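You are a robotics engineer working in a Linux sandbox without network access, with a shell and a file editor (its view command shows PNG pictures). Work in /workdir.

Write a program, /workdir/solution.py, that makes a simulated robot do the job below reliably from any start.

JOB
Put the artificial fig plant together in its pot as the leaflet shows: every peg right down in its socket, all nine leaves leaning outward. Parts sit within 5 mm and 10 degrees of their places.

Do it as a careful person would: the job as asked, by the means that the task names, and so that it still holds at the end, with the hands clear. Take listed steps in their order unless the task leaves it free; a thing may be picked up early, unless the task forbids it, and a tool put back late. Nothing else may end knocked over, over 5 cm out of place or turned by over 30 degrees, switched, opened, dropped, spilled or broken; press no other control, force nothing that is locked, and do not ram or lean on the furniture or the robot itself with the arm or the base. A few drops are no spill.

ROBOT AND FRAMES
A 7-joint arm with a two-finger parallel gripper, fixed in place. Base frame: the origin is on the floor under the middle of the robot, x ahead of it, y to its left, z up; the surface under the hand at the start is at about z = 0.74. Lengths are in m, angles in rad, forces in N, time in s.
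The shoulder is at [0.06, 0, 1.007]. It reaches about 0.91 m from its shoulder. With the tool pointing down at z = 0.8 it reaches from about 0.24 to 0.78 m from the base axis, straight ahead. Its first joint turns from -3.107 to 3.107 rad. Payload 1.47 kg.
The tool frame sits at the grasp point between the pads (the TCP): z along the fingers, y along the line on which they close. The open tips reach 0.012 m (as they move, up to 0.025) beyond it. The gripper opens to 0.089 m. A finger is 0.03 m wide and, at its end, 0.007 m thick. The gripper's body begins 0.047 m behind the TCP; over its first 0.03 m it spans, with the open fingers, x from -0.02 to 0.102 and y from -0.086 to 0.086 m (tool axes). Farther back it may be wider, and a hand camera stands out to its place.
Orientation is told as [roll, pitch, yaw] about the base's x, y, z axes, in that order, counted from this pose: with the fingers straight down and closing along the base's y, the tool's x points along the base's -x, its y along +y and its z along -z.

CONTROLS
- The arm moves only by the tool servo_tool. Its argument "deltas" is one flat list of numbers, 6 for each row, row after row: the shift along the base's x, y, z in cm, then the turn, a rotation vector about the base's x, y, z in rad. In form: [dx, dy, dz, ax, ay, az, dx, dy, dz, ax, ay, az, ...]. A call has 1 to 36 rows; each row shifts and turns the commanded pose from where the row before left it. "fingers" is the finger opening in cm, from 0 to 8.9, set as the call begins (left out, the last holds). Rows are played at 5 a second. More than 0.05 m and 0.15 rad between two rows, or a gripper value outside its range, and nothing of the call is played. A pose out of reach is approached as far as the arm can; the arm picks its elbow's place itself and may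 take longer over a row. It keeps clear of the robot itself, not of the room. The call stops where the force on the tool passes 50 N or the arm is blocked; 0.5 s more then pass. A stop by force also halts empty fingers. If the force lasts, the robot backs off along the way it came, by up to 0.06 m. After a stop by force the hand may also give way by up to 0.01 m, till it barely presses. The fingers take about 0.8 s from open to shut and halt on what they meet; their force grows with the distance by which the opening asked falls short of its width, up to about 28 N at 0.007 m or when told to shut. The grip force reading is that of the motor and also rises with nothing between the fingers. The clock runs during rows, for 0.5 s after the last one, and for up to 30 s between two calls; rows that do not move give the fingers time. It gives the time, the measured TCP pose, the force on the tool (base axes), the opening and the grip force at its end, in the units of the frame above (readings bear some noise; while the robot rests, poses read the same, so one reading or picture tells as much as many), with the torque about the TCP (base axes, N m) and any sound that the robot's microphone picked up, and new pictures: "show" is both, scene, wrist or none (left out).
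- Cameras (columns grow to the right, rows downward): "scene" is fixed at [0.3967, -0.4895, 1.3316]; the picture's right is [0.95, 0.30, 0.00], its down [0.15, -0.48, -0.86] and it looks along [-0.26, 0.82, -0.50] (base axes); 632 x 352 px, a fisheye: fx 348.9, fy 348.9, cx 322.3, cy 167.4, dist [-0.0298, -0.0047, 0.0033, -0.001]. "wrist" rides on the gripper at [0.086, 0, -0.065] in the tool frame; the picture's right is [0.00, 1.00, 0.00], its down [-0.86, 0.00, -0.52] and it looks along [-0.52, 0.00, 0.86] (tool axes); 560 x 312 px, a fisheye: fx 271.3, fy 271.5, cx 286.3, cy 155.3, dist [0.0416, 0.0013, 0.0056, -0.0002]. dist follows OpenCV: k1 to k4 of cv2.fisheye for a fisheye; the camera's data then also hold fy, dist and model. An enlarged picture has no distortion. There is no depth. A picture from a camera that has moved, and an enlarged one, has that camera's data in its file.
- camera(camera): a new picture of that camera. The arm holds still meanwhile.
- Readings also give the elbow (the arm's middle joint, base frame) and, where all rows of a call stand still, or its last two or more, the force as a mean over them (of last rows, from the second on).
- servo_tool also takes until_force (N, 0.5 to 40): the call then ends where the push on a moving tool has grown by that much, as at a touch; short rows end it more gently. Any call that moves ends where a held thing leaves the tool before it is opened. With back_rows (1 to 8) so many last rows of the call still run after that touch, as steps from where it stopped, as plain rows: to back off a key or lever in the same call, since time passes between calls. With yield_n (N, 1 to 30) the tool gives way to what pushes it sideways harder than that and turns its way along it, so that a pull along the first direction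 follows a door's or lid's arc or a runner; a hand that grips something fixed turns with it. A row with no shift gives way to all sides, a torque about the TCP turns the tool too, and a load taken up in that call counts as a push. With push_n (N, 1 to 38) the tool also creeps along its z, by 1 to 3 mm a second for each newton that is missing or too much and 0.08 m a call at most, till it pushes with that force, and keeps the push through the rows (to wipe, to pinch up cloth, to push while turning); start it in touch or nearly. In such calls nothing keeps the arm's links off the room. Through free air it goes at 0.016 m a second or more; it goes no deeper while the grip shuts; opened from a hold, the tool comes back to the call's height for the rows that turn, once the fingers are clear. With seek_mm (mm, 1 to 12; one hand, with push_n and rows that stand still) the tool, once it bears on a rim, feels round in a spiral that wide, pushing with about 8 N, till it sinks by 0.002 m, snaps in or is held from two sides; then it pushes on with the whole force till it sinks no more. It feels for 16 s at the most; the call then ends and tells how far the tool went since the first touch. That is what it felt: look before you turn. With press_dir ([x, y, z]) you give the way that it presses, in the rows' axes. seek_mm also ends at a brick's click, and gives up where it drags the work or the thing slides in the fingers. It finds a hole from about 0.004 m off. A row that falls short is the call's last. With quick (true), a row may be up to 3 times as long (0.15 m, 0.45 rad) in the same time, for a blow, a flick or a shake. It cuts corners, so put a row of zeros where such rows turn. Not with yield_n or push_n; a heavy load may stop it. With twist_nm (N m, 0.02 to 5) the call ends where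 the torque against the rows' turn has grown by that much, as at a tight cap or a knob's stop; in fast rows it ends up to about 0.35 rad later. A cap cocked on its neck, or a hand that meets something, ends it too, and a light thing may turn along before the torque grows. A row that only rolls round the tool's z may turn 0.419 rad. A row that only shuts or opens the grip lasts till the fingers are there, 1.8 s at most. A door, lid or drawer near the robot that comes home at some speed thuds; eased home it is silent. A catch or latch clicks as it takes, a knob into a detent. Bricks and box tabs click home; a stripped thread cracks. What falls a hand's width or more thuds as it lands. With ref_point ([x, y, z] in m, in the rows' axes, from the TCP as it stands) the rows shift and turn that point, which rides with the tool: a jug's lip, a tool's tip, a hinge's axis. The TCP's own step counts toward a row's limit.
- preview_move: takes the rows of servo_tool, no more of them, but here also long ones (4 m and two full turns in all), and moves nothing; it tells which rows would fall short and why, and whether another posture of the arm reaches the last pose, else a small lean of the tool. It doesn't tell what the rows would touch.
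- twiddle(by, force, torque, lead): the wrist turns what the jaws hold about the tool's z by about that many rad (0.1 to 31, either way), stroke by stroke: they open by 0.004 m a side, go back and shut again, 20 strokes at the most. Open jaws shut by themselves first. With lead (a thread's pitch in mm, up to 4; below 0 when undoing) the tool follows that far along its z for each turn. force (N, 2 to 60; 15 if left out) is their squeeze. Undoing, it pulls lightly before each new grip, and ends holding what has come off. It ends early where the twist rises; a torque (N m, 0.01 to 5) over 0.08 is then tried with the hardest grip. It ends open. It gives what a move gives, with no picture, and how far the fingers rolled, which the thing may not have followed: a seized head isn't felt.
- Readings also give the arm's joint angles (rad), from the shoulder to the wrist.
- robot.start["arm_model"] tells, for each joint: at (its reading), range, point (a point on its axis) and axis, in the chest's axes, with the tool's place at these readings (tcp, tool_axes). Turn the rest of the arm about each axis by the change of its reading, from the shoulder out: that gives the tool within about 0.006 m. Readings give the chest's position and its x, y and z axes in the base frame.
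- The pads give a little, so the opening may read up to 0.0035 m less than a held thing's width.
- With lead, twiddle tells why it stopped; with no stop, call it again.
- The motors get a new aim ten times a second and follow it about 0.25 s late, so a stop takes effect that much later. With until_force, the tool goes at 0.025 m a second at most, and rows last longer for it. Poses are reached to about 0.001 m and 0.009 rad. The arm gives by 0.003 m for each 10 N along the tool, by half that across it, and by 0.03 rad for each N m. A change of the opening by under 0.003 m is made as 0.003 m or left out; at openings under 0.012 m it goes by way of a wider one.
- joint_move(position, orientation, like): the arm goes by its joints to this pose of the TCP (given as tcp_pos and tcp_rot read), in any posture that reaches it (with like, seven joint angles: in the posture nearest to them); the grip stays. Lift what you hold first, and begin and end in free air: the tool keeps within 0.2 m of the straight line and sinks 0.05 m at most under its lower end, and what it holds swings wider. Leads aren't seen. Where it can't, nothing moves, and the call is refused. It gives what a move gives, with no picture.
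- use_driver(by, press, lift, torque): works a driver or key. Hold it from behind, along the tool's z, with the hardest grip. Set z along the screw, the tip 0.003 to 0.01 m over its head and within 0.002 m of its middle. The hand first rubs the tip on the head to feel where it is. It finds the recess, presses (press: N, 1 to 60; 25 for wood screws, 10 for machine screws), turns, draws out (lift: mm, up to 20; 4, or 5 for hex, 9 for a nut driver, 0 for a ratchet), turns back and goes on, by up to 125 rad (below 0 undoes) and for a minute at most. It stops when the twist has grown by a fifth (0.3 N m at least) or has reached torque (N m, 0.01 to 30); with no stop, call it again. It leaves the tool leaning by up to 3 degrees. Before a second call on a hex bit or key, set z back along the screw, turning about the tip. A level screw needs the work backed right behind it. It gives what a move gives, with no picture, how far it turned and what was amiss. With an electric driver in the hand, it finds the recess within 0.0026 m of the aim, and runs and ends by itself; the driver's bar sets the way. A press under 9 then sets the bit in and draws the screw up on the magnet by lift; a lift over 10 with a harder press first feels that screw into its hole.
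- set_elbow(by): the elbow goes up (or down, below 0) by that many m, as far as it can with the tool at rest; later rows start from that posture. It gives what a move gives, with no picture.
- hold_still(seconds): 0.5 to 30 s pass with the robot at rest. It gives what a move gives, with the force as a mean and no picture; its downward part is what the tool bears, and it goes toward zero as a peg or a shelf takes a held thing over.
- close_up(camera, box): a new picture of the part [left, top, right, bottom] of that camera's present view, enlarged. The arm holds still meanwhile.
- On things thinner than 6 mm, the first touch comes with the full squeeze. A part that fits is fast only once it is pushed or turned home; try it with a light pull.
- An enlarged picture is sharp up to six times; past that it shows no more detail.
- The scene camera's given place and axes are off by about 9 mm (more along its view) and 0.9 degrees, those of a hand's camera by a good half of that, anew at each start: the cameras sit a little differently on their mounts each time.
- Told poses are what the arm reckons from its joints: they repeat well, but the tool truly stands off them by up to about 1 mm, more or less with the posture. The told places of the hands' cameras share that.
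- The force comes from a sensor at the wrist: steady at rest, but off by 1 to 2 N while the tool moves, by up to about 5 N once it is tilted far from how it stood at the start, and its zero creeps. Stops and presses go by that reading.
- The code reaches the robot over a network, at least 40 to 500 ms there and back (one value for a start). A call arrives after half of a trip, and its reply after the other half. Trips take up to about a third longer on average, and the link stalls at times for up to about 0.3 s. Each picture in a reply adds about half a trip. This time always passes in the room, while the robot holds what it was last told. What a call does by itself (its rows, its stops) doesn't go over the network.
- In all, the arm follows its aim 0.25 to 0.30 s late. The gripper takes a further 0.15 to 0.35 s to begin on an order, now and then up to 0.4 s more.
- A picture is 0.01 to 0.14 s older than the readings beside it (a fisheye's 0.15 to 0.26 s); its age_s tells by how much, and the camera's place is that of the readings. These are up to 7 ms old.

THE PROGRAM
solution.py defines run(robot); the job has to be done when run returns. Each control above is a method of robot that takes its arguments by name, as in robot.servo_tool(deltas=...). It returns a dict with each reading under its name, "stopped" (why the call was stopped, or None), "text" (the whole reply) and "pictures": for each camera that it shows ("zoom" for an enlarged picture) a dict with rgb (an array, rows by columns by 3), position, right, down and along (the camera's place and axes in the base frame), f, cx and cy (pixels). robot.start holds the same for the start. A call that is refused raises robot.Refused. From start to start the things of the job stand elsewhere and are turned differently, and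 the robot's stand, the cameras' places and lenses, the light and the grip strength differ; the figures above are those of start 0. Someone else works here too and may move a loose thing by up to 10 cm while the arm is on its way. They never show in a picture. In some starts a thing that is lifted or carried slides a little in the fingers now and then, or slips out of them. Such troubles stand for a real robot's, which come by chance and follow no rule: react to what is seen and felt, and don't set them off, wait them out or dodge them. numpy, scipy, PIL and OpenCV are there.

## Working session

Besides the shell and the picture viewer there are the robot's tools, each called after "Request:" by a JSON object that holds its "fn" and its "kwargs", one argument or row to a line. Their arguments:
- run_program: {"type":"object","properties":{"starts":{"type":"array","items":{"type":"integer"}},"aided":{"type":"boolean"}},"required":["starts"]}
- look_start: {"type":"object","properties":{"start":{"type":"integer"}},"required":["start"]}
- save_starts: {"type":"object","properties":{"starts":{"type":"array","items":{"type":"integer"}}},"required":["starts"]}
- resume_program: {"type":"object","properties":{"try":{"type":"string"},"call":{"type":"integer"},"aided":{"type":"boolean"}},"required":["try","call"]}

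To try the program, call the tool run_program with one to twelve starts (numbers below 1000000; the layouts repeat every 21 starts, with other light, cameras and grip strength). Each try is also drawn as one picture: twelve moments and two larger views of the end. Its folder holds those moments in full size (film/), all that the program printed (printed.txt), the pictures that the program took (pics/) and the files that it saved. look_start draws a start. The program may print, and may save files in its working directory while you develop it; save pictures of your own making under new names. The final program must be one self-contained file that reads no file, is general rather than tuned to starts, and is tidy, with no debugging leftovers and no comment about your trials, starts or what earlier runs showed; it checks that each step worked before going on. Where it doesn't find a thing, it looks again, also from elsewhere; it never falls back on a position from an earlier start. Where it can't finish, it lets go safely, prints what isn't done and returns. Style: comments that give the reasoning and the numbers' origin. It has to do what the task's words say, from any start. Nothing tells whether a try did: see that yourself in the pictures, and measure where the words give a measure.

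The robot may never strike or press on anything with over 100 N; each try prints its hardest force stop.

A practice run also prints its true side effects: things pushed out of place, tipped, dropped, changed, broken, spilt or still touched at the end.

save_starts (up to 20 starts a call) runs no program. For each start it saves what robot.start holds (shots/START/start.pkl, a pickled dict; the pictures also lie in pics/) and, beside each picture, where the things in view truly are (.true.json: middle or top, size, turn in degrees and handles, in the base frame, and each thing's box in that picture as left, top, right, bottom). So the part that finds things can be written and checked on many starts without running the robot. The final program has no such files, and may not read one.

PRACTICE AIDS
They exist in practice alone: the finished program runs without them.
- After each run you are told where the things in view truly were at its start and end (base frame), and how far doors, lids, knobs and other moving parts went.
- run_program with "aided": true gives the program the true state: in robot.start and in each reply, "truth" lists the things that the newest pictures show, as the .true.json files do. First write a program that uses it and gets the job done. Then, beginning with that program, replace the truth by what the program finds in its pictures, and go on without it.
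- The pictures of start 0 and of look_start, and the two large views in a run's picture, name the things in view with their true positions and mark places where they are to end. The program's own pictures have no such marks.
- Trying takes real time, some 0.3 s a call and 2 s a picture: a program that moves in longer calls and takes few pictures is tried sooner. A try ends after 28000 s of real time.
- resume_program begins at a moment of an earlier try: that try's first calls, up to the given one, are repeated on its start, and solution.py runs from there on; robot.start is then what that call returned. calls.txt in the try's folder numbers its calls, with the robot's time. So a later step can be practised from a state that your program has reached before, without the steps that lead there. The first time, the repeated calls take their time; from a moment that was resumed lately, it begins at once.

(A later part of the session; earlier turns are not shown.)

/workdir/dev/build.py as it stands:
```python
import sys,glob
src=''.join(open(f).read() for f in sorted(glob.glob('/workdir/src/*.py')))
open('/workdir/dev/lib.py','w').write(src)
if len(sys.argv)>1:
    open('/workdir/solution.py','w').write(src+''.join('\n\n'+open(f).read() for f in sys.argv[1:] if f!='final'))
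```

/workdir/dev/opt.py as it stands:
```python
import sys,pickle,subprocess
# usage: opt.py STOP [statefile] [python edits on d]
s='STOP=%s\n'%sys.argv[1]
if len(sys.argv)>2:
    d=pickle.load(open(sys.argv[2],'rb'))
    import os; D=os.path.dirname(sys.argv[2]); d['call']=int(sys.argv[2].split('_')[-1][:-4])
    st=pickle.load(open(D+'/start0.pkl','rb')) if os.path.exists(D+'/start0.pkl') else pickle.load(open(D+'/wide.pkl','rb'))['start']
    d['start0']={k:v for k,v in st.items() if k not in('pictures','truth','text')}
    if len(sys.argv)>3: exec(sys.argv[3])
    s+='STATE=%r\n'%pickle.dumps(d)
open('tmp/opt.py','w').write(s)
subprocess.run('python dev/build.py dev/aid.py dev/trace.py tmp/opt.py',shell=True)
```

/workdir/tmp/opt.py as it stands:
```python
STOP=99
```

Request:
{"fn": "run_program", "kwargs": {
  "starts": [104,106,107,108,109,110,111,112,113,114],
  "aided": false
}}

```text
start 104: the program ran to its end; ended at 920 s after 696 calls; force stops 0; side effects: none; picture: runs/033_start104/film.png
truly, at the start (base frame, m): white plant pot middle [0.463, 0.03, 0.784], turned 95.0 degrees; gravel bed middle [0.336, 0.01, 0.748], turned 83.0 degrees; long trunk piece middle [0.513, -0.094, 0.782], turned -96.0 degrees; large plastic leaf middle [0.615, 0.034, 0.744], turned -63.0 degrees; large plastic leaf middle [0.65, 0.187, 0.744], turned 159.0 degrees; large plastic leaf middle [0.467, 0.458, 0.744], turned 1.0 degrees; medium trunk piece middle [0.296, 0.266, 0.778], turned -178.0 degrees; medium plastic leaf middle [0.587, -0.227, 0.744], turned -119.0 degrees; medium plastic leaf middle [0.509, -0.353, 0.8], turned 0.0 degrees; medium plastic leaf middle [0.604, -0.494, 0.744], turned -73.0 degrees; short trunk piece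 middle [0.28, 0.129, 0.774], turned 39.0 degrees; small plastic leaf middle [0.402, -0.192, 0.747], turned 123.0 degrees; small plastic leaf middle [0.373, -0.322, 0.797], turned 0.0 degrees; small plastic leaf middle [0.417, -0.438, 0.747], turned -93.0 degrees; plastic bud middle [0.347, -0.45, 0.784], turned -90.0 degrees; stem holder middle [0.425, 0.255, 0.753], turned -90.0 degrees
truly, at the end (base frame, m): white plant pot middle [0.463, 0.03, 0.784], turned 95.0 degrees; gravel bed middle [0.464, 0.03, 0.82], turned 118.0 degrees; long trunk piece middle [0.456, 0.025, 0.851], turned -146.0 degrees; large plastic leaf middle [0.458, 0.12, 0.909], turned 94.0 degrees; large plastic leaf middle [0.389, -0.02, 0.909], turned -146.0 degrees; large plastic leaf middle [0.545, -0.009, 0.909], turned -26.0 degrees; medium trunk piece middle [0.464, 0.023, 0.91], turned 91.0 degrees; medium plastic leaf middle [0.523, 0.066, 0.967], turned 31.0 degrees; medium plastic leaf middle [0.403, 0.064, 0.967], turned 151.0 degrees; medium plastic leaf middle [0.465, -0.039, 0.967], turned -89.0 degrees; short trunk piece middle [0.464, 0.036, 0.961], turned 88.0 degrees; small plastic leaf middle [0.507, 0.004, 1.011], turned -32.0 degrees; small plastic leaf middle [0.465, 0.081, 1.011], turned 88.0 degrees; small plastic leaf middle [0.419, 0.006, 1.011], turned -152.0 degrees; plastic bud middle [0.463, 0.03, 1.013], turned -25.0 degrees
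The gravel bed is in.
The long trunk is in.
The large leaf is in.
The large leaf is in.
The large leaf is in.
The medium trunk is in.
The medium leaf is in.
The medium leaf is in.
The medium leaf is in.
The short trunk is in.
The small leaf is in.
The small leaf is in.
The small leaf is in.
The bud is in.
The plant is complete.

start 106: the program crashed; ended at 114 s after 109 calls; force stops 0; side effects: none; picture: runs/033_start106/film.png
truly, at the start (base frame, m): white plant pot middle [0.496, -0.13, 0.784], turned -95.0 degrees; gravel bed middle [0.309, -0.127, 0.748], turned -119.0 degrees; long trunk piece middle [0.361, 0.007, 0.782], turned -101.0 degrees; large plastic leaf middle [0.602, 0.092, 0.744], turned 68.0 degrees; large plastic leaf middle [0.527, 0.243, 0.797], turned 0.0 degrees; large plastic leaf middle [0.608, 0.386, 0.744], turned -26.0 degrees; medium trunk piece middle [0.274, 0.224, 0.777], turned 17.0 degrees; medium plastic leaf middle [0.551, -0.346, 0.8], turned 0.0 degrees; medium plastic leaf middle [0.551, -0.426, 0.8], turned 0.0 degrees; medium plastic leaf middle [0.551, -0.506, 0.8], turned 0.0 degrees; short trunk piece middle [0.375, 0.238, 0.778], turned 153.0 degrees; small plastic leaf middle [0.394, -0.254, 0.744], turned -24.0 degrees; small plastic leaf middle [0.293, -0.345, 0.744], turned 45.0 degrees; small plastic leaf middle [0.391, -0.471, 0.759], turned -4.0 degrees; plastic bud middle [0.388, -0.522, 0.784], turned -90.0 degrees
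truly, at the end (base frame, m): white plant pot middle [0.496, -0.13, 0.784], turned -95.0 degrees; gravel bed middle [0.309, -0.127, 0.748], turned -119.0 degrees; long trunk piece middle [0.361, 0.007, 0.782], turned -101.0 degrees; large plastic leaf middle [0.602, 0.092, 0.744], turned 68.0 degrees; large plastic leaf middle [0.527, 0.243, 0.797], turned 0.0 degrees; large plastic leaf middle [0.608, 0.386, 0.744], turned -26.0 degrees; medium trunk piece middle [0.274, 0.224, 0.777], turned 17.0 degrees; medium plastic leaf middle [0.551, -0.346, 0.8], turned 0.0 degrees; medium plastic leaf middle [0.551, -0.426, 0.8], turned 0.0 degrees; medium plastic leaf middle [0.551, -0.506, 0.8], turned 0.0 degrees; short trunk piece middle [0.375, 0.238, 0.778], turned 153.0 degrees; small plastic leaf middle [0.394, -0.254, 0.744], turned -24.0 degrees; small plastic leaf middle [0.293, -0.345, 0.744], turned 45.0 degrees; small plastic leaf middle [0.391, -0.471, 0.759], turned -4.0 degrees; plastic bud middle [0.388, -0.522, 0.784], turned -90.0 degrees; stem holder middle [0.422, 0.243, 0.753], turned -90.0 degrees
Setback: the arm stopped short.
Setback: the arm stopped short.
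Setback: the arm stopped short.
Traceback (most recent call last):
  File "solution.py", line 2301, in run
    job.build()
    ~~~~~~~~~^^
  File "solution.py", line 2271, in build
    self.advance()
    ~~~~~~~~~~~~^^
  File "solution.py", line 2247, in advance
    self.survey()
    ~~~~~~~~~~~^^
  File "solution.py", line 1925, in survey
    views = self.sweep()
  File "solution.py", line 1908, in sweep
    hand.repose(stop(*inner), hand.joints.solve(stop(*inner)))
    ~~~~~~~~~~~^^^^^^^^^^^^^^^^^^^^^^^^^^^^^^^^^^^^^^^^^^^^^^^
  File "solution.py", line 783, in repose
    like=q.tolist()), T)
         ^^^^^^^^
AttributeError: 'NoneType' object has no attribute 'tolist'

start 107: the program ran to its end; ended at 1459 s after 860 calls; force stops 0; side effects: none; picture: runs/033_start107/film.png
truly, at the start (base frame, m): white plant pot middle [0.557, -0.1, 0.784], turned -37.0 degrees; gravel bed middle [0.37, -0.151, 0.748], turned -68.0 degrees; long trunk piece middle [0.326, 0.362, 0.782], turned 170.0 degrees; large plastic leaf middle [0.686, 0.078, 0.744], turned -155.0 degrees; large plastic leaf middle [0.638, 0.269, 0.797], turned -18.0 degrees; large plastic leaf middle [0.706, 0.366, 0.747], turned -18.0 degrees; medium trunk piece middle [0.462, 0.099, 0.777], turned 128.0 degrees; medium plastic leaf middle [0.604, -0.294, 0.757], turned -113.0 degrees; medium plastic leaf middle [0.601, -0.4, 0.8], turned -2.0 degrees; medium plastic leaf middle [0.638, -0.521, 0.747], turned -12.0 degrees; short trunk piece middle [0.533, 0.419, 0.778], turned 157.0 degrees; small plastic leaf middle [0.509, -0.259, 0.747], turned 26.0 degrees; small plastic leaf middle [0.33, -0.331, 0.744], turned 95.0 degrees; small plastic leaf middle [0.455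, -0.396, 0.758], turned -169.0 degrees; plastic bud middle [0.435, -0.491, 0.784], turned -92.0 degrees
truly, at the end (base frame, m): white plant pot middle [0.557, -0.1, 0.784], turned -37.0 degrees; gravel bed middle [0.557, -0.099, 0.82], turned -59.0 degrees; long trunk piece middle [0.558, -0.091, 0.851], turned 81.0 degrees; large plastic leaf middle [0.57, -0.011, 0.909], turned 81.0 degrees; large plastic leaf middle [0.473, -0.132, 0.909], turned -159.0 degrees; large plastic leaf middle [0.627, -0.156, 0.909], turned -39.0 degrees; medium trunk piece middle [0.556, -0.107, 0.91], turned 82.0 degrees; medium plastic leaf middle [0.503, -0.057, 0.967], turned 142.0 degrees; medium plastic leaf middle [0.622, -0.074, 0.967], turned 22.0 degrees; medium plastic leaf middle [0.548, -0.168, 0.967], turned -98.0 degrees; short trunk piece middle [0.559, -0.093, 0.961], turned 81.0 degrees; small plastic leaf middle [0.597, -0.132, 1.011], turned -39.0 degrees; small plastic leaf middle [0.51, -0.118, 1.011], turned -159.0 degrees; small plastic leaf middle [0.566, -0.049, 1.011], turned 81.0 degrees; plastic bud middle [0.558, -0.099, 1.013], turned -11.0 degrees; leaflet middle [0.798, -0.247, 0.873], turned -89.0 degrees
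The gravel bed is in.
Setback: the long trunk slipped out of the fingers.
Setback: not where it was: medium trunk.
The long trunk is in.
The large leaf is in.
The large leaf is in.
Setback: the large leaf does not go in.
The large leaf is in.
The medium trunk is in.
The medium leaf is in.
The medium leaf is in.
The medium leaf is in.
The short trunk is in.
The small leaf is in.
The small leaf is in.
The small leaf is in.
The bud is in.
The plant is complete.

start 108: the program ran to its end; ended at 1333 s after 856 calls; force stops 0; side effects: none; picture: runs/033_start108/film.png
truly, at the start (base frame, m): white plant pot middle [0.383, 0.42, 0.784], turned -128.0 degrees; gravel bed middle [0.239, 0.335, 0.748], turned 108.0 degrees; long trunk piece middle [0.123, 0.415, 0.782], turned -168.0 degrees; large plastic leaf middle [0.449, 0.658, 0.744], turned 69.0 degrees; large plastic leaf middle [0.195, 0.697, 0.797], turned 45.0 degrees; large plastic leaf middle [0.065, 0.743, 0.744], turned -132.0 degrees; medium trunk piece middle [0.264, 0.497, 0.756], turned 89.0 degrees; medium plastic leaf middle [0.53, 0.406, 0.747], turned 57.0 degrees; medium plastic leaf middle [0.584, 0.319, 0.8], turned 56.0 degrees; medium plastic leaf middle [0.749, 0.129, 0.744], turned 21.0 degrees; short trunk piece middle [0.299, 0.444, 0.764], turned 129.0 degrees; small plastic leaf middle [0.345, 0.215, 0.744], turned 141.0 degrees; small plastic leaf middle [0.523, 0.247, 0.749], turned -15.0 degrees; small plastic leaf middle [0.612, 0.186, 0.747], turned -22.0 degrees; plastic bud middle [0.572, 0.131, 0.784], turned -34.0 degrees; stem holder middle [0.533, 0.245, 0.753], turned -34.0 degrees
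truly, at the end (base frame, m): white plant pot middle [0.383, 0.42, 0.784], turned -128.0 degrees; gravel bed middle [0.384, 0.42, 0.82], turned 119.0 degrees; long trunk piece middle [0.378, 0.413, 0.851], turned -128.0 degrees; large plastic leaf middle [0.328, 0.349, 0.909], turned -128.0 degrees; large plastic leaf middle [0.349, 0.504, 0.909], turned 112.0 degrees; large plastic leaf middle [0.472, 0.408, 0.909], turned -8.0 degrees; medium trunk piece middle [0.388, 0.426, 0.91], turned -128.0 degrees; medium plastic leaf middle [0.409, 0.356, 0.967], turned -68.0 degrees; medium plastic leaf middle [0.314, 0.429, 0.967], turned 172.0 degrees; medium plastic leaf middle [0.425, 0.475, 0.967], turned 52.0 degrees; short trunk piece middle [0.389, 0.419, 0.961], turned -8.0 degrees; small plastic leaf middle [0.434, 0.413, 1.011], turned -8.0 degrees; small plastic leaf middle [0.352, 0.38, 1.011], turned -128.0 degrees; small plastic leaf middle [0.364, 0.467, 1.011], turned 112.0 degrees; plastic bud middle [0.383, 0.42, 1.013], turned 174.0 degrees
The gravel bed is in.
The long trunk is in.
The large leaf is in.
The large leaf is in.
The large leaf is in.
The medium trunk is in.
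The medium leaf is in.
The medium leaf is in.
The medium leaf is in.
The short trunk is in.
The small leaf is in.
The small leaf is in.
The small leaf is in.
The bud is in.
The plant is complete.

start 109: the program ran to its end; ended at 1412 s after 1134 calls; force stops 0; side effects: fig leaf21 on the floor; picture: runs/033_start109/film.png
truly, at the start (base frame, m): white plant pot middle [0.545, 0.135, 0.784], turned 37.0 degrees; gravel bed middle [0.553, -0.032, 0.748], turned 91.0 degrees; long trunk piece middle [0.37, 0.052, 0.782], turned -136.0 degrees; large plastic leaf middle [0.585, 0.266, 0.797], turned 2.0 degrees; large plastic leaf middle [0.582, 0.354, 0.797], turned 2.0 degrees; large plastic leaf middle [0.575, 0.547, 0.744], turned 144.0 degrees; medium trunk piece middle [0.754, 0.403, 0.777], turned 169.0 degrees; medium plastic leaf middle [0.615, -0.138, 0.744], turned -160.0 degrees; medium plastic leaf middle [0.554, -0.283, 0.8], turned -6.0 degrees; medium plastic leaf middle [0.545, -0.362, 0.8], turned -6.0 degrees; short trunk piece middle [0.337, 0.61, 0.764], turned 130.0 degrees; small plastic leaf middle [0.472, -0.09, 0.744], turned 6.0 degrees; small plastic leaf middle [0.527, -0.21, 0.759], turned 9.0 degrees; small plastic leaf middle [0.415, -0.299, 0.797], turned -6.0 degrees; plastic bud middle [0.381, -0.36, 0.784], turned -96.0 degrees; stem holder middle [0.476, 0.351, 0.753], turned -88.0 degrees
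truly, at the end (base frame, m): white plant pot middle [0.532, 0.079, 0.784], turned 34.0 degrees; gravel bed middle [0.532, 0.079, 0.82], turned 107.0 degrees; long trunk piece middle [0.524, 0.083, 0.851], turned 154.0 degrees; large plastic leaf middle [0.607, 0.13, 0.909], turned 34.0 degrees; large plastic leaf middle [0.451, 0.118, 0.909], turned 154.0 degrees; large plastic leaf middle [0.539, -0.011, 0.909], turned -86.0 degrees; medium trunk piece middle [0.526, 0.075, 0.91], turned 34.0 degrees; medium plastic leaf middle [0.594, 0.048, 0.967], turned -26.0 degrees; medium plastic leaf middle [0.526, 0.148, 0.967], turned 94.0 degrees; medium plastic leaf middle [0.475, 0.041, 0.967], turned -146.0 degrees; short trunk piece middle [0.533, 0.073, 0.962], turned -87.0 degrees; small plastic leaf middle [0.537, 0.028, 1.01], turned -87.0 degrees; small plastic leaf middle [-0.152, -0.428, 0.014], turned 179.0 degrees; small plastic leaf middle [0.576, 0.106, 1.01], turned 34.0 degrees; plastic bud middle [0.382, -0.36, 0.784], turned -96.0 degrees
Setback: the plant is not where it was.
Setback: the pot had moved.
The gravel bed is in.
The long trunk is in.
The large leaf is in.
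Setback: the large leaf slipped out of the fingers.
The large leaf is in.
The large leaf is in.
The medium trunk is in.
Setback: the arm stopped short.
Setback: the arm stopped short.
The medium leaf is in.
The medium leaf is in.
The medium leaf is in.
The short trunk is in.
The small leaf is in.
The small leaf is in.
Setback: the small leaf slipped out of the fingers.
Setback: not where it was: small leaf.
Setback: not where it was: small leaf.
Setback: no free way for the hand.
Setback: no free way for the hand.
Setback: no free way for the hand.
Setback: no free way for the hand.
Setback: no free way for the hand.
Setback: no free way for the hand.
Setback: no free way for the hand.
Setback: no free way for the hand.
Setback: no free way for the hand.
Not done. Still to be put in: small leaf, bud

start 110: the program crashed; ended at 69 s after 71 calls; force stops 0; side effects: none; picture: runs/033_start110/film.png
truly, at the start (base frame, m): white plant pot middle [0.445, 0.411, 0.784], turned -30.0 degrees; gravel bed middle [0.305, 0.322, 0.748], turned 8.0 degrees; long trunk piece middle [-0.054, 0.586, 0.782], turned 112.0 degrees; large plastic leaf middle [0.347, 0.562, 0.744], turned 157.0 degrees; large plastic leaf middle [0.192, 0.75, 0.797], turned 45.0 degrees; large plastic leaf middle [0.129, 0.812, 0.797], turned 45.0 degrees; medium trunk piece middle [0.059, 0.438, 0.777], turned 97.0 degrees; medium plastic leaf middle [0.604, 0.337, 0.8], turned 42.0 degrees; medium plastic leaf middle [0.657, 0.277, 0.8], turned 42.0 degrees; medium plastic leaf middle [0.71, 0.218, 0.8], turned 42.0 degrees; short trunk piece middle [0.014, 0.73, 0.778], turned -27.0 degrees; small plastic leaf middle [0.443, 0.26, 0.747], turned -7.0 degrees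; small plastic leaf middle [0.485, 0.115, 0.745], turned -20.0 degrees; small plastic leaf middle [0.629, 0.18, 0.749], turned -53.0 degrees; plastic bud middle [0.599, 0.097, 0.784], turned -48.0 degrees; stem holder middle [0.117, 0.675, 0.753], turned -45.0 degrees
truly, at the end (base frame, m): white plant pot middle [0.445, 0.411, 0.784], turned -30.0 degrees; gravel bed middle [0.305, 0.322, 0.748], turned 8.0 degrees; long trunk piece middle [-0.054, 0.586, 0.782], turned 112.0 degrees; large plastic leaf middle [0.347, 0.562, 0.744], turned 157.0 degrees; large plastic leaf middle [0.192, 0.75, 0.797], turned 45.0 degrees; large plastic leaf middle [0.129, 0.812, 0.797], turned 45.0 degrees; medium trunk piece middle [0.059, 0.438, 0.777], turned 97.0 degrees; medium plastic leaf middle [0.604, 0.337, 0.8], turned 42.0 degrees; medium plastic leaf middle [0.657, 0.277, 0.8], turned 42.0 degrees; medium plastic leaf middle [0.71, 0.218, 0.8], turned 42.0 degrees; short trunk piece middle [0.014, 0.73, 0.778], turned -27.0 degrees; small plastic leaf middle [0.443, 0.26, 0.747], turned -7.0 degrees; small plastic leaf middle [0.485, 0.115, 0.745], turned -20.0 degrees; small plastic leaf middle [0.629, 0.18, 0.749], turned -53.0 degrees; plastic bud middle [0.599, 0.097, 0.784], turned -48.0 degrees
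Setback: the arm stopped short.
Traceback (most recent call last):
  File "solution.py", line 2301, in run
    job.build()
    ~~~~~~~~~^^
  File "solution.py", line 2271, in build
    self.advance()
    ~~~~~~~~~~~~^^
  File "solution.py", line 2247, in advance
    self.survey()
    ~~~~~~~~~~~^^
  File "solution.py", line 1925, in survey
    views = self.sweep()
  File "solution.py", line 1908, in sweep
    hand.repose(stop(*inner), hand.joints.solve(stop(*inner)))
    ~~~~~~~~~~~^^^^^^^^^^^^^^^^^^^^^^^^^^^^^^^^^^^^^^^^^^^^^^^
  File "solution.py", line 783, in repose
    like=q.tolist()), T)
         ^^^^^^^^
AttributeError: 'NoneType' object has no attribute 'tolist'

start 111: the program crashed; ended at 31 s after 27 calls; force stops 0; side effects: none; picture: runs/033_start111/film.png
truly, at the start (base frame, m): white plant pot middle [0.55, -0.06, 0.784], turned -92.0 degrees; gravel bed middle [0.407, -0.06, 0.748], turned 157.0 degrees; long trunk piece middle [0.388, 0.425, 0.782], turned -109.0 degrees; large plastic leaf middle [0.657, 0.121, 0.744], turned -78.0 degrees; large plastic leaf middle [0.581, 0.255, 0.797], turned 0.0 degrees; large plastic leaf middle [0.728, 0.412, 0.744], turned -5.0 degrees; medium trunk piece middle [0.456, 0.23, 0.782], turned 72.0 degrees; medium plastic leaf middle [0.612, -0.249, 0.752], turned -76.0 degrees; medium plastic leaf middle [0.586, -0.335, 0.754], turned 148.0 degrees; medium plastic leaf middle [0.585, -0.468, 0.753], turned 156.0 degrees; short trunk piece middle [0.393, 0.064, 0.774], turned 93.0 degrees; small plastic leaf middle [0.383, -0.24, 0.744], turned 15.0 degrees; small plastic leaf middle [0.31, -0.309, 0.744], turned 114.0 degrees; small plastic leaf middle [0.488, -0.371,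 0.797], turned -4.0 degrees; plastic bud middle [0.458, -0.433, 0.784], turned -94.0 degrees; stem holder middle [0.537, -0.342, 0.753], turned -94.0 degrees
truly, at the end (base frame, m): white plant pot middle [0.55, -0.06, 0.784], turned -92.0 degrees; gravel bed middle [0.407, -0.06, 0.748], turned 157.0 degrees; long trunk piece middle [0.388, 0.425, 0.782], turned -109.0 degrees; large plastic leaf middle [0.657, 0.121, 0.744], turned -78.0 degrees; large plastic leaf middle [0.581, 0.255, 0.797], turned 0.0 degrees; large plastic leaf middle [0.728, 0.412, 0.744], turned -5.0 degrees; medium trunk piece middle [0.456, 0.23, 0.782], turned 72.0 degrees; medium plastic leaf middle [0.612, -0.249, 0.752], turned -76.0 degrees; medium plastic leaf middle [0.586, -0.335, 0.754], turned 148.0 degrees; medium plastic leaf middle [0.585, -0.468, 0.753], turned 156.0 degrees; short trunk piece middle [0.393, 0.064, 0.774], turned 93.0 degrees; small plastic leaf middle [0.383, -0.24, 0.744], turned 15.0 degrees; small plastic leaf middle [0.31, -0.309, 0.744], turned 114.0 degrees; small plastic leaf middle [0.488, -0.371, 0.797], turned -4.0 degrees; plastic bud middle [0.458, -0.433, 0.784], turned -94.0 degrees
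Setback: the arm stopped short.
Setback: the arm stopped short.
Traceback (most recent call last):
  File "solution.py", line 2301, in run
    job.build()
    ~~~~~~~~~^^
  File "solution.py", line 2271, in build
    self.advance()
    ~~~~~~~~~~~~^^
  File "solution.py", line 2247, in advance
    self.survey()
    ~~~~~~~~~~~^^
  File "solution.py", line 1925, in survey
    views = self.sweep()
  File "solution.py", line 1908, in sweep
    hand.repose(stop(*inner), hand.joints.solve(stop(*inner)))
    ~~~~~~~~~~~^^^^^^^^^^^^^^^^^^^^^^^^^^^^^^^^^^^^^^^^^^^^^^^
  File "solution.py", line 783, in repose
    like=q.tolist()), T)
         ^^^^^^^^
AttributeError: 'NoneType' object has no attribute 'tolist'

start 112: the program ran to its end; ended at 1060 s after 805 calls; force stops 0; side effects: none; picture: runs/033_start112/film.png
truly, at the start (base frame, m): white plant pot middle [0.505, 0.089, 0.784], turned -78.0 degrees; gravel bed middle [0.672, 0.077, 0.748], turned -102.0 degrees; long trunk piece middle [0.359, 0.187, 0.782], turned -132.0 degrees; large plastic leaf middle [0.619, 0.257, 0.749], turned -23.0 degrees; large plastic leaf middle [0.692, 0.357, 0.797], turned -14.0 degrees; large plastic leaf middle [0.679, 0.501, 0.744], turned 147.0 degrees; medium trunk piece middle [0.571, 0.409, 0.782], turned -106.0 degrees; medium plastic leaf middle [0.574, -0.129, 0.744], turned 132.0 degrees; medium plastic leaf middle [0.598, -0.281, 0.747], turned 26.0 degrees; medium plastic leaf middle [0.571, -0.422, 0.744], turned -137.0 degrees; short trunk piece middle [0.327, 0.312, 0.774], turned -112.0 degrees; small plastic leaf middle [0.467, -0.092, 0.754], turned 77.0 degrees; small plastic leaf middle [0.422, -0.236, 0.797], turned 2.0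 degrees; small plastic leaf middle [0.324, -0.3, 0.744], turned -98.0 degrees; plastic bud middle [0.4, -0.365, 0.784], turned -88.0 degrees
truly, at the end (base frame, m): white plant pot middle [0.505, 0.089, 0.784], turned -78.0 degrees; gravel bed middle [0.505, 0.089, 0.82], turned -101.0 degrees; long trunk piece middle [0.496, 0.092, 0.851], turned 162.0 degrees; large plastic leaf middle [0.572, 0.148, 0.909], turned 42.0 degrees; large plastic leaf middle [0.419, 0.118, 0.909], turned 162.0 degrees; large plastic leaf middle [0.523, 0.001, 0.909], turned -78.0 degrees; medium trunk piece middle [0.499, 0.084, 0.91], turned 41.0 degrees; medium plastic leaf middle [0.57, 0.067, 0.967], turned -19.0 degrees; medium plastic leaf middle [0.492, 0.157, 0.967], turned 101.0 degrees; medium plastic leaf middle [0.453, 0.043, 0.967], turned -139.0 degrees; short trunk piece middle [0.51, 0.093, 0.961], turned 41.0 degrees; small plastic leaf middle [0.457, 0.106, 1.011], turned 161.0 degrees; small plastic leaf middle [0.544, 0.122, 1.011], turned 41.0 degrees; small plastic leaf middle [0.515, 0.039, 1.011], turned -79.0 degrees; plastic bud middle [0.505, 0.089, 1.013], turned 18.0 degrees
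The gravel bed is in.
The long trunk is in.
The large leaf is in.
The large leaf is in.
The large leaf is in.
The medium trunk is in.
The medium leaf is in.
The medium leaf is in.
The medium leaf is in.
The short trunk is in.
The small leaf is in.
Setback: the small leaf slipped out of the fingers.
The small leaf is in.
Setback: the small leaf did not stay as it was put down.
The small leaf is in.
The bud is in.
The plant is complete.

start 113: the program ran to its end; ended at 893 s after 695 calls; force stops 0; side effects: none; picture: runs/033_start113/film.png
truly, at the start (base frame, m): white plant pot middle [0.521, 0.091, 0.784], turned 23.0 degrees; gravel bed middle [0.324, 0.067, 0.748], turned -57.0 degrees; long trunk piece middle [0.299, 0.19, 0.782], turned 16.0 degrees; large plastic leaf middle [0.595, 0.233, 0.744], turned 177.0 degrees; large plastic leaf middle [0.531, 0.355, 0.797], turned 0.0 degrees; large plastic leaf middle [0.7, 0.425, 0.744], turned -9.0 degrees; medium trunk piece middle [0.398, 0.561, 0.778], turned 41.0 degrees; medium plastic leaf middle [0.556, -0.176, 0.8], turned 7.0 degrees; medium plastic leaf middle [0.565, -0.255, 0.8], turned 7.0 degrees; medium plastic leaf middle [0.574, -0.335, 0.8], turned 7.0 degrees; short trunk piece middle [0.277, 0.504, 0.774], turned -65.0 degrees; small plastic leaf middle [0.242, -0.114, 0.737], turned -130.0 degrees; small plastic leaf middle [0.391, -0.2, 0.759], turned 11.0 degrees; small plastic leaf middle [0.271, -0.31, 0.744], turned 100.0 degrees; plastic bud middle [0.414, -0.369, 0.784], turned -83.0 degrees; stem holder middle [0.475, -0.266, 0.753], turned -83.0 degrees
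truly, at the end (base frame, m): white plant pot middle [0.521, 0.091, 0.784], turned 23.0 degrees; gravel bed middle [0.52, 0.091, 0.82], turned -112.0 degrees; long trunk piece middle [0.519, 0.082, 0.851], turned -98.0 degrees; large plastic leaf middle [0.45, 0.146, 0.909], turned 142.0 degrees; large plastic leaf middle [0.508, 0.002, 0.909], turned -98.0 degrees; large plastic leaf middle [0.604, 0.124, 0.909], turned 22.0 degrees; medium trunk piece middle [0.527, 0.086, 0.91], turned 142.0 degrees; medium plastic leaf middle [0.576, 0.048, 0.967], turned -38.0 degrees; medium plastic leaf middle [0.531, 0.159, 0.967], turned 82.0 degrees; medium plastic leaf middle [0.457, 0.064, 0.967], turned -158.0 degrees; short trunk piece middle [0.52, 0.084, 0.961], turned -98.0 degrees; small plastic leaf middle [0.568, 0.11, 1.011], turned 22.0 degrees; small plastic leaf middle [0.514, 0.04, 1.011], turned -98.0 degrees; small plastic leaf middle [0.481, 0.122, 1.011], turned 142.0 degrees; plastic bud middle [0.521, 0.09, 1.013], turned 109.0 degrees
The gravel bed is in.
The long trunk is in.
The large leaf is in.
The large leaf is in.
The large leaf is in.
The medium trunk is in.
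The medium leaf is in.
The medium leaf is in.
The medium leaf is in.
The short trunk is in.
The small leaf is in.
The small leaf is in.
The small leaf is in.
The bud is in.
The plant is complete.

start 114: the program ran to its end; ended at 1063 s after 710 calls; force stops 0; side effects: none; picture: runs/033_start114/film.png
truly, at the start (base frame, m): white plant pot middle [0.469, 0.012, 0.784], turned 82.0 degrees; gravel bed middle [0.296, -0.035, 0.748], turned -146.0 degrees; long trunk piece middle [0.286, 0.127, 0.782], turned -140.0 degrees; large plastic leaf middle [0.474, 0.146, 0.748], turned -171.0 degrees; large plastic leaf middle [0.531, 0.255, 0.797], turned 0.0 degrees; large plastic leaf middle [0.495, 0.458, 0.744], turned 30.0 degrees; medium trunk piece middle [0.327, 0.455, 0.777], turned 103.0 degrees; medium plastic leaf middle [0.53, -0.189, 0.744], turned -115.0 degrees; medium plastic leaf middle [0.552, -0.312, 0.744], turned -33.0 degrees; medium plastic leaf middle [0.573, -0.483, 0.744], turned -92.0 degrees; short trunk piece middle [0.258, 0.275, 0.774], turned 78.0 degrees; small plastic leaf middle [0.285, -0.191, 0.746], turned -101.0 degrees; small plastic leaf middle [0.402, -0.305, 0.761], turned -64.0 degrees; small plastic leaf middle [0.369, -0.407, 0.759], turned -57.0 degrees; plastic bud middle [0.273, -0.413, 0.784], turned -99.0 degrees; stem holder middle [0.425, 0.255, 0.753], turned -90.0 degrees
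truly, at the end (base frame, m): white plant pot middle [0.469, 0.013, 0.784], turned 82.0 degrees; gravel bed middle [0.468, 0.012, 0.82], turned -137.0 degrees; long trunk piece middle [0.476, 0.007, 0.851], turned -38.0 degrees; large plastic leaf middle [0.482, 0.102, 0.909], turned 82.0 degrees; large plastic leaf middle [0.385, -0.021, 0.909], turned -158.0 degrees; large plastic leaf middle [0.539, -0.043, 0.909], turned -38.0 degrees; medium trunk piece middle [0.463, 0.018, 0.91], turned -38.0 degrees; medium plastic leaf middle [0.533, 0.039, 0.967], turned 22.0 degrees; medium plastic leaf middle [0.414, 0.055, 0.967], turned 142.0 degrees; medium plastic leaf middle [0.46, -0.056, 0.967], turned -98.0 degrees; short trunk piece middle [0.474, 0.009, 0.961], turned -38.0 degrees; small plastic leaf middle [0.422, -0.006, 1.011], turned -158.0 degrees; small plastic leaf middle [0.51, -0.018, 1.011], turned -38.0 degrees; small plastic leaf middle [0.477, 0.063, 1.011], turned 82.0 degrees; plastic bud middle [0.469, 0.013, 1.013], turned -78.0 degrees; stem holder middle [0.425, 0.255, 0.753], turned -90.0 degrees
The gravel bed is in.
The long trunk is in.
The large leaf is in.
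The large leaf is in.
The large leaf is in.
The medium trunk is in.
The medium leaf is in.
The medium leaf is in.
The medium leaf is in.
The short trunk is in.
The small leaf is in.
The small leaf is in.
The small leaf is in.
The bud is in.
The plant is complete.
```

```bash
cd /workdir; ls runs/033_start111 runs/033_start111/pics | head -30; cut -c1-330 runs/033_start111/calls.txt
```

```text
runs/033_start111:
calls.txt
film
film.png
pics
printed.txt
solution.py

runs/033_start111/pics:
000_scene.json
000_scene.png
000_wrist.json
000_wrist.png
006_wrist.json
006_wrist.png
014_wrist.json
014_wrist.png
015_wrist.json
015_wrist.png
021_wrist.json
021_wrist.png
027_wrist.json
027_wrist.png
1 2.5 s servo_tool
2 3.8 s joint_move
3 3.9 s preview_move
4 5.1 s servo_tool
5 5.2 s camera
6 5.4 s preview_move
7 7.2 s servo_tool
8 8.7 s servo_tool
9 10.5 s joint_move
10 10.6 s preview_move
11 12.6 s servo_tool
12 12.7 s camera
13 12.8 s camera
14 14.9 s joint_move
15 16.1 s joint_move
16 16.2 s preview_move
17 18.2 s servo_tool
18 18.3 s camera
19 21.4 s joint_move
20 24.3 s joint_move
21 24.4 s preview_move
22 25.7 s servo_tool
23 25.8 s camera
24 25.9 s preview_move
25 28.0 s servo_tool
26 29.5 s servo_tool
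27 31.2 s servo_tool
```

```bash
cd /workdir; grep -c . runs/033_start110/calls.txt; tail -8 runs/033_start110/calls.txt | cut -c1-300; grep -l "stopped short" runs/0[23]*/printed.txt
```

```text
67
60 62.4 s camera
61 62.9 s camera
62 63.3 s camera
63 63.8 s camera
64 64.2 s camera
65 66.0 s joint_move
66 67.6 s servo_tool
67 69.3 s servo_tool
runs/021_start50/printed.txt
runs/030_start78/printed.txt
runs/033_start106/printed.txt
runs/033_start109/printed.txt
runs/033_start110/printed.txt
runs/033_start111/printed.txt
```

```bash
cd /workdir; python dev/opt.py 1
```

```text
(no output)
```

Request:
{"fn": "run_program", "kwargs": {
  "starts": [106,110,111],
  "aided": true
}}

```text
start 106: the program ran to its end; ended at 28 s after 26 calls; force stops 0; side effects: none; picture: runs/034_start106/film.png
truly, at the start (base frame, m): white plant pot middle [0.496, -0.13, 0.784], turned -95.0 degrees; gravel bed middle [0.309, -0.127, 0.748], turned -119.0 degrees; long trunk piece middle [0.361, 0.007, 0.782], turned -101.0 degrees; large plastic leaf middle [0.602, 0.092, 0.744], turned 68.0 degrees; large plastic leaf middle [0.527, 0.243, 0.797], turned 0.0 degrees; large plastic leaf middle [0.608, 0.386, 0.744], turned -26.0 degrees; medium trunk piece middle [0.274, 0.224, 0.777], turned 17.0 degrees; medium plastic leaf middle [0.551, -0.346, 0.8], turned 0.0 degrees; medium plastic leaf middle [0.551, -0.426, 0.8], turned 0.0 degrees; medium plastic leaf middle [0.551, -0.506, 0.8], turned 0.0 degrees; short trunk piece middle [0.375, 0.238, 0.778], turned 153.0 degrees; small plastic leaf middle [0.394, -0.254, 0.744], turned -24.0 degrees; small plastic leaf middle [0.293, -0.345, 0.744], turned 45.0 degrees; small plastic leaf middle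 [0.391, -0.471, 0.759], turned -4.0 degrees; plastic bud middle [0.388, -0.522, 0.784], turned -90.0 degrees
truly, at the end (base frame, m): white plant pot middle [0.496, -0.13, 0.784], turned -95.0 degrees; gravel bed middle [0.309, -0.127, 0.748], turned -119.0 degrees; long trunk piece middle [0.361, 0.007, 0.782], turned -101.0 degrees; large plastic leaf middle [0.602, 0.092, 0.744], turned 68.0 degrees; large plastic leaf middle [0.527, 0.243, 0.797], turned 0.0 degrees; large plastic leaf middle [0.608, 0.386, 0.744], turned -26.0 degrees; medium trunk piece middle [0.274, 0.224, 0.777], turned 17.0 degrees; medium plastic leaf middle [0.551, -0.346, 0.8], turned 0.0 degrees; medium plastic leaf middle [0.551, -0.426, 0.8], turned 0.0 degrees; medium plastic leaf middle [0.551, -0.506, 0.8], turned 0.0 degrees; short trunk piece middle [0.375, 0.238, 0.778], turned 153.0 degrees; small plastic leaf middle [0.394, -0.254, 0.744], turned -24.0 degrees; small plastic leaf middle [0.293, -0.345, 0.744], turned 45.0 degrees; small plastic leaf middle [0.391, -0.471, 0.759], turned -4.0 degrees; plastic bud middle [0.388, -0.522, 0.784], turned -90.0 degrees
raceback (most recent call last):
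  File "solution.py", line 2452, in run
    try: _run(spy)
         ~~~~^^^^^
  File "solution.py", line 2301, in run
    job.build()
    ~~~~~~~~~^^
  File "solution.py", line 2271, in build
    self.advance()
    ~~~~~~~~~~~~^^
  File "solution.py", line 2449, in advance
    _Job.advance(self)
    ~~~~~~~~~~~~^^^^^^
  File "solution.py", line 2247, in advance
    self.survey()
    ~~~~~~~~~~~^^
  File "solution.py", line 2386, in g
    pickle.dump(dump(self),open('state_%d.pkl'%NCALL[0],'wb'))
                ~~~~^^^^^^
  File "solution.py", line 2399, in dump
    return dict(error=j.hand.error,table=j.table,white=j.scene.white,edge=j.scene.edge,things=[(t.kind,t.size,t.T,t.parked) for t in j.things],clues=j.clues,T=j.hand.T,
                                                       ^^^^^^^^^^^^^
AttributeError: 'NoneType' object has no attribute 'white'

lacking 14 cpu 1 MB 121 58

start 110: the program ran to its end; ended at 153 s after 127 calls; force stops 0; side effects: none; picture: runs/034_start110/film.png
truly, at the start (base frame, m): white plant pot middle [0.445, 0.411, 0.784], turned -30.0 degrees; gravel bed middle [0.305, 0.322, 0.748], turned 8.0 degrees; long trunk piece middle [-0.054, 0.586, 0.782], turned 112.0 degrees; large plastic leaf middle [0.347, 0.562, 0.744], turned 157.0 degrees; large plastic leaf middle [0.192, 0.75, 0.797], turned 45.0 degrees; large plastic leaf middle [0.129, 0.812, 0.797], turned 45.0 degrees; medium trunk piece middle [0.059, 0.438, 0.777], turned 97.0 degrees; medium plastic leaf middle [0.604, 0.337, 0.8], turned 42.0 degrees; medium plastic leaf middle [0.657, 0.277, 0.8], turned 42.0 degrees; medium plastic leaf middle [0.71, 0.218, 0.8], turned 42.0 degrees; short trunk piece middle [0.014, 0.73, 0.778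], turned -27.0 degrees; small plastic leaf middle [0.443, 0.26, 0.747], turned -7.0 degrees; small plastic leaf middle [0.485, 0.115, 0.745], turned -20.0 degrees; small plastic leaf middle [0.629, 0.18, 0.749], turned -53.0 degrees; plastic bud middle [0.599, 0.097, 0.784], turned -48.0 degrees; stem holder middle [0.117, 0.675, 0.753], turned -45.0 degrees
truly, at the end (base frame, m): white plant pot middle [0.445, 0.411, 0.784], turned -30.0 degrees; gravel bed middle [0.445, 0.411, 0.82], turned 77.0 degrees; long trunk piece middle [-0.054, 0.586, 0.782], turned 112.0 degrees; large plastic leaf middle [0.347, 0.562, 0.744], turned 157.0 degrees; large plastic leaf middle [0.192, 0.75, 0.797], turned 45.0 degrees; large plastic leaf middle [0.129, 0.812, 0.797], turned 45.0 degrees; medium trunk piece middle [0.059, 0.438, 0.777], turned 97.0 degrees; medium plastic leaf middle [0.604, 0.337, 0.8], turned 42.0 degrees; medium plastic leaf middle [0.657, 0.277, 0.8], turned 42.0 degrees; medium plastic leaf middle [0.71, 0.218, 0.8], turned 42.0 degrees; short trunk piece middle [0.014, 0.73, 0.778], turned -27.0 degrees; small plastic leaf middle [0.443, 0.26, 0.747], turned -7.0 degrees; small plastic leaf middle [0.485, 0.115, 0.745], turned -20.0 degrees; small plastic leaf middle [0.629, 0.18, 0.749], turned -53.0 degrees; plastic bud middle [0.599, 0.097, 0.784], turned -48.0 degrees; leaflet middle [0.711, 0.535, 0.873], turned -40.0 degrees
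lacking 13 cpu 17 MB 308 168

start 111: the program ran to its end; ended at 9 s after 8 calls; force stops 0; side effects: none; picture: runs/034_start111/film.png
truly, at the start (base frame, m): white plant pot middle [0.55, -0.06, 0.784], turned -92.0 degrees; gravel bed middle [0.407, -0.06, 0.748], turned 157.0 degrees; long trunk piece middle [0.388, 0.425, 0.782], turned -109.0 degrees; large plastic leaf middle [0.657, 0.121, 0.744], turned -78.0 degrees; large plastic leaf middle [0.581, 0.255, 0.797], turned 0.0 degrees; large plastic leaf middle [0.728, 0.412, 0.744], turned -5.0 degrees; medium trunk piece middle [0.456, 0.23, 0.782], turned 72.0 degrees; medium plastic leaf middle [0.612, -0.249, 0.752], turned -76.0 degrees; medium plastic leaf middle [0.586, -0.335, 0.754], turned 148.0 degrees; medium plastic leaf middle [0.585, -0.468, 0.753], turned 156.0 degrees; short trunk piece middle [0.393, 0.064, 0.774], turned 93.0 degrees; small plastic leaf middle [0.383, -0.24, 0.744], turned 15.0 degrees; small plastic leaf middle [0.31, -0.309, 0.744], turned 114.0 degrees; small plastic leaf middle [0.488, -0.371, 0.797], turned -4.0 degrees; plastic bud middle [0.458, -0.433, 0.784], turned -94.0 degrees; stem holder middle [0.537, -0.342, 0.753], turned -94.0 degrees
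truly, at the end (base frame, m): white plant pot middle [0.55, -0.06, 0.784], turned -92.0 degrees; gravel bed middle [0.407, -0.06, 0.748], turned 157.0 degrees; long trunk piece middle [0.388, 0.425, 0.782], turned -109.0 degrees; large plastic leaf middle [0.657, 0.121, 0.744], turned -78.0 degrees; large plastic leaf middle [0.581, 0.255, 0.797], turned 0.0 degrees; large plastic leaf middle [0.728, 0.412, 0.744], turned -5.0 degrees; medium trunk piece middle [0.456, 0.23, 0.782], turned 72.0 degrees; medium plastic leaf middle [0.612, -0.249, 0.752], turned -76.0 degrees; medium plastic leaf middle [0.586, -0.335, 0.754], turned 148.0 degrees; medium plastic leaf middle [0.585, -0.468, 0.753], turned 156.0 degrees; short trunk piece middle [0.393, 0.064, 0.774], turned 93.0 degrees; small plastic leaf middle [0.383, -0.24, 0.744], turned 15.0 degrees; small plastic leaf middle [0.31, -0.309, 0.744], turned 114.0 degrees; small plastic leaf middle [0.488, -0.371, 0.797], turned -4.0 degrees; plastic bud middle [0.458, -0.433, 0.784], turned -94.0 degrees
raceback (most recent call last):
  File "solution.py", line 2452, in run
    try: _run(spy)
         ~~~~^^^^^
  File "solution.py", line 2301, in run
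    job.build()
    ~~~~~~~~~^^
  File "solution.py", line 2271, in build
    self.advance()
    ~~~~~~~~~~~~^^
  File "solution.py", line 2449, in advance
    _Job.advance(self)
    ~~~~~~~~~~~~^^^^^^
  File "solution.py", line 2247, in advance
    self.survey()
    ~~~~~~~~~~~^^
  File "solution.py", line 2386, in g
    pickle.dump(dump(self),open('state_%d.pkl'%NCALL[0],'wb'))
                ~~~~^^^^^^
  File "solution.py", line 2399, in dump
    return dict(error=j.hand.error,table=j.table,white=j.scene.white,edge=j.scene.edge,things=[(t.kind,t.size,t.T,t.parked) for t in j.things],clues=j.clues,T=j.hand.T,
                                                       ^^^^^^^^^^^^^
AttributeError: 'NoneType' object has no attribute 'white'

lacking 14 cpu 1 MB 126 57
```

```bash
cd /workdir; for s in 111 106 110; do echo == $s; grep -v "truth\|^ *File\|^  \+[a-z~^]" runs/034_start$s/log.txt | head -32 | grep -v " @" | cut -c1-230; done
```

```text
== 111
   0.0 #0 SURVEY
   0.0 #1    servo 1 {'fingers': 0.0} p [0.2839, -0.345, 1.0766] F [0.1, 0.1, 0.0] w 0.0   q [-1.0, -0.23, -0.0, 1.97, 0.0, 1.4, 2.15]
   2.4 #2    joint 0 {} p [0.349, -0.2534, 0.9998] F [-0.5, -1.0, -0.4] w 0.0   q [-0.52, -0.23, -0.02, 2.19, -0.33, 1.31, 2.02] like [0.0, 0.0, -0.0, -0.0, 0.0, 0.0, -0.0]
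   3.7 #4    servo 3 {} p [0.349, -0.2538, 1.0002] F [-0.5, -0.9, -0.4] w 0.0   q [-0.52, -0.23, -0.02, 2.19, -0.33, 1.31, 2.01]
   5.0 #7    servo 6 {} p [0.262, -0.3278, 1.0091] F [-0.7, -0.9, -0.8] w 0.0   q [-0.66, -0.24, -0.16, 2.17, -0.36, 1.34, 2.04]
   7.1 #7   things missing [('pot', None), ('holder', None), ('holder', None), ('leaflet', None), ('gravel', None), ('trunk', 0), ('leaf', 0), ('leaf', 0), ('leaf', 0), ('trunk', 1), ('leaf', 1), ('leaf', 1), ('leaf', 1), ('trunk'
   7.1 #7   camera [4.06, 0.1, -11.85, -0.02, 0.25, -0.23] table 0.7400
   7.1 #8    servo 5 {} p [0.2625, -0.3272, 1.1401] F [-0.8, -1.0, -0.8] w 0.0   q [-0.65, -0.22, -0.13, 1.79, -0.34, 1.69, 1.94]
   8.7 #8 Traceback (most recent call last):
<run_path>.Setback: the arm stopped short

During handling of the above exception, another exception occurred:

Traceback (most recent call last):
AttributeError: 'NoneType' object has no attribute 'white'

== 106
   0.0 #0 SURVEY
   0.0 #1    servo 1 {'fingers': 0.0} p [0.3754, -0.104, 1.0759] F [0.0, 0.0, 0.0] w 0.0   q [-1.8, -1.06, 0.82, 2.12, 0.72, 1.82, 2.04]
   2.4 #2    joint 0 {} p [0.4424, -0.0443, 1.0] F [-1.3, 0.0, -0.7] w 0.0   q [0.06, -0.23, 0.01, 2.19, -0.32, 1.3, 2.01] like [-0.03, 0.0, 0.02, -0.0, 0.01, -0.0, -0.01]
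   5.3 #4    servo 3 {} p [0.4422, -0.0446, 1.0004] F [-1.1, 0.1, -0.7] w 0.0   q [0.06, -0.23, 0.01, 2.2, -0.32, 1.3, 2.01]
   6.7 #7    servo 6 {} p [0.412, -0.1504, 1.0012] F [-0.7, 0.1, -0.9] w 0.0   q [-0.09, -0.24, -0.12, 2.2, -0.35, 1.32, 2.05]
   8.8 #10    servo 6 {} p [0.3527, -0.2474, 1.0012] F [-0.4, 0.2, -1.3] w 0.0   q [-0.24, -0.24, -0.26, 2.19, -0.38, 1.33, 2.07]
  10.9 #12    joint 0 {} p [0.2664, -0.3249, 1.0011] F [0.0, -0.2, -1.0] w 0.0   q [-0.79, -0.23, -0.03, 2.2, -0.33, 1.3, 2.02] like [0.02, -0.0, -0.02, 0.0, -0.0, -0.0, 0.0]
  12.6 #14    servo 3 {} p [0.2665, -0.3247, 1.0011] F [0.1, 0.0, -1.0] w 0.0   q [-0.79, -0.23, -0.03, 2.2, -0.34, 1.3, 2.02]
  14.1 #17    servo 6 {} p [0.1632, -0.3693, 1.0005] F [0.2, -0.2, -1.0] w 0.0   q [-0.92, -0.24, -0.18, 2.19, -0.36, 1.32, 2.05]
  16.2 #19    joint 0 {} p [0.137, -0.468, 1.0248] F [0.1, -0.5, -0.1] w 0.0   q [-1.1, 0.08, -0.31, 1.77, -0.0, 1.41, 0.09] like [0.21, 0.0, -0.22, 0.0, 0.02, -0.0, -0.02]
  19.4 #20    joint 0 {} p [0.0644, -0.5731, 1.0409] F [-0.1, -0.2, 0.8] w 0.0   q [-1.64, 0.39, -0.07, 1.33, 0.35, 1.5, -1.86] like [0.06, -0.0, -0.08, -0.0, 0.03, 0.0, -0.02]
  22.4 #22    servo 3 {} p [0.0643, -0.573, 1.0405] F [-0.3, 0.0, 0.7] w 0.0   q [-1.64, 0.39, -0.07, 1.34, 0.35, 1.5, -1.86]
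  23.7 #25    servo 7 {} p [0.2276, -0.5462, 1.0409] F [0.1, -0.1, 1.0] w 0.0   q [-1.48, 0.4, 0.1, 1.33, 0.29, 1.5, -1.83]
  26.1 #25   things missing [('pot', None), ('holder', None), ('holder', None), ('leaflet', None), ('gravel', None), ('trunk', 0), ('leaf', 0), ('leaf', 0), ('leaf', 0), ('trunk', 1), ('leaf', 1), ('leaf', 1), ('leaf', 1), ('trunk
  26.1 #25   camera [-8.93, 6.16, -7.96, 0.09, 0.4, -0.16] table 0.7400
  26.1 #26    servo 5 {} p [0.2271, -0.5468, 1.1406] F [0.1, -0.3, 1.1] w 0.0   q [-1.48, 0.52, 0.1, 0.86, 0.29, 1.83, -1.73]
  27.7 #26 Traceback (most recent call last):
<run_path>.Setback: the arm stopped short

During handling of the above exception, another exception occurred:

Traceback (most recent call last):
AttributeError: 'NoneType' object has no attribute 'white'

== 110
   0.0 #0 SURVEY
   0.0 #1    servo 1 {'fingers': 0.0} p [0.2455, 0.3552, 1.031] F [-0.1, -0.1, 0.0] w 0.0   q [1.11, -0.26, -0.01, 2.13, -0.0, 1.27, -2.05]
   2.5 #2    joint 0 {} p [0.2254, 0.3471, 0.9999] F [0.5, 0.4, 0.1] w 0.0   q [1.29, -0.23, 0.01, 2.2, -0.32, 1.3, 2.01] like [-0.03, -0.0, 0.03, 0.0, 0.01, -0.0, -0.0]
   7.9 #4    servo 3 {} p [0.2255, 0.3473, 0.9999] F [0.5, 0.3, 0.2] w 0.0   q [1.29, -0.23, 0.01, 2.2, -0.32, 1.3, 2.01]
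   9.3 #7    servo 6 {} p [0.321, 0.2837, 1.0005] F [-0.1, 0.0, 0.3] w 0.0   q [1.13, -0.22, -0.1, 2.19, -0.35, 1.32, 2.04]
  11.6 #10    servo 6 {} p [0.3921, 0.1952, 1.0003] F [-0.2, 0.4, 0.3] w 0.0   q [0.96, -0.24, -0.23, 2.19, -0.37, 1.32, 2.06]
  13.8 #12    joint 0 {} p [0.4343, 0.0898, 1.0006] F [0.0, 0.2, 0.0] w 0.0   q [0.4, -0.23, 0.02, 2.19, -0.32, 1.31, 2.01] like [-0.03, 0.0, 0.03, -0.0, 0.01, 0.0, -0.0]
  15.7 #14    servo 3 {} p [0.4343, 0.0898, 1.0006] F [-0.1, 0.3, 0.0] w 0.0   q [0.4, -0.23, 0.02, 2.19, -0.32, 1.31, 2.01]
  17.1 #17    servo 6 {} p [0.4451, -0.0235, 1.0] F [-0.1, 0.3, -0.1] w 0.0   q [0.25, -0.23, -0.12, 2.19, -0.35, 1.31, 2.03]
  19.4 #20    servo 6 {} p [0.4209, -0.1348, 1.0004] F [0.2, 0.7, -0.1] w 0.0   q [0.09, -0.23, -0.24, 2.19, -0.38, 1.33, 2.07]
  21.7 #22    joint 0 {} p [0.484, -0.2127, 1.0246] F [-0.1, 0.1, 0.2] w 0.0   q [-0.15, 0.09, -0.31, 1.76, -0.01, 1.42, 0.1] like [0.19, 0.01, -0.2, -0.0, 0.02, 0.0, -0.01]
  25.1 #23    joint 0 {} p [0.527, -0.3327, 1.0405] F [0.1, 0.6, -0.2] w 0.0   q [-0.76, 0.4, 0.0, 1.33, 0.32, 1.5, -1.84] like [0.01, 0.0, -0.01, -0.0, 0.0, 0.0, 0.0]
  28.1 #25    servo 3 {} p [0.5269, -0.3325, 1.0406] F [0.0, 0.4, 0.0] w 0.0   q [-0.75, 0.4, 0.0, 1.33, 0.32, 1.5, -1.84]
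  29.6 #28    servo 7 {} p [0.6038, -0.1817, 1.0403] F [0.0, 0.0, 0.2] w 0.0   q [-0.56, 0.4, 0.13, 1.33, 0.28, 1.49, -1.82]
  32.0 #31    servo 7 {} p [0.6337, -0.0161, 1.0403] F [0.1, 0.2, 0.0] w 0.0   q [-0.35, 0.4, 0.26, 1.34, 0.23, 1.48, -1.79]
  34.5 #33    joint 0 {} p [0.6125, 0.1525, 1.0406] F [-0.1, -0.2, 0.1] w 0.0   q [0.13, 0.4, 0.01, 1.33, 0.32, 1.5, -1.84] like [-0.0, 0.0, 0.0, -0.01, -0.0, 0.01, 0.0]
  37.0 #35    servo 3 {} p [0.6127, 0.1537, 1.0407] F [-0.1, 0.0, -0.2] w 0.0   q [0.13, 0.4, 0.01, 1.33, 0.32, 1.5, -1.84]
  39.2 #38    servo 7 {} p [0.5437, 0.3075, 1.0403] F [0.2, 0.2, -0.1] w 0.0   q [0.31, 0.4, 0.16, 1.34, 0.27, 1.49, -1.82]
  41.7 #40    joint 0 {} p [0.4328, 0.4348, 1.0406] F [0.4, 0.2, -0.1] w 0.0   q [0.68, 0.39, 0.06, 1.34, 0.3, 1.49, -1.84] like [-0.04, -0.0, 0.05, 0.01, -0.02, -0.01, 0.01]
  44.1 #42    servo 3 {} p [0.4316, 0.4361, 1.0406] F [0.1, 0.2, 0.1] w 0.0   q [0.69, 0.39, 0.06, 1.34, 0.3, 1.49, -1.83]
```

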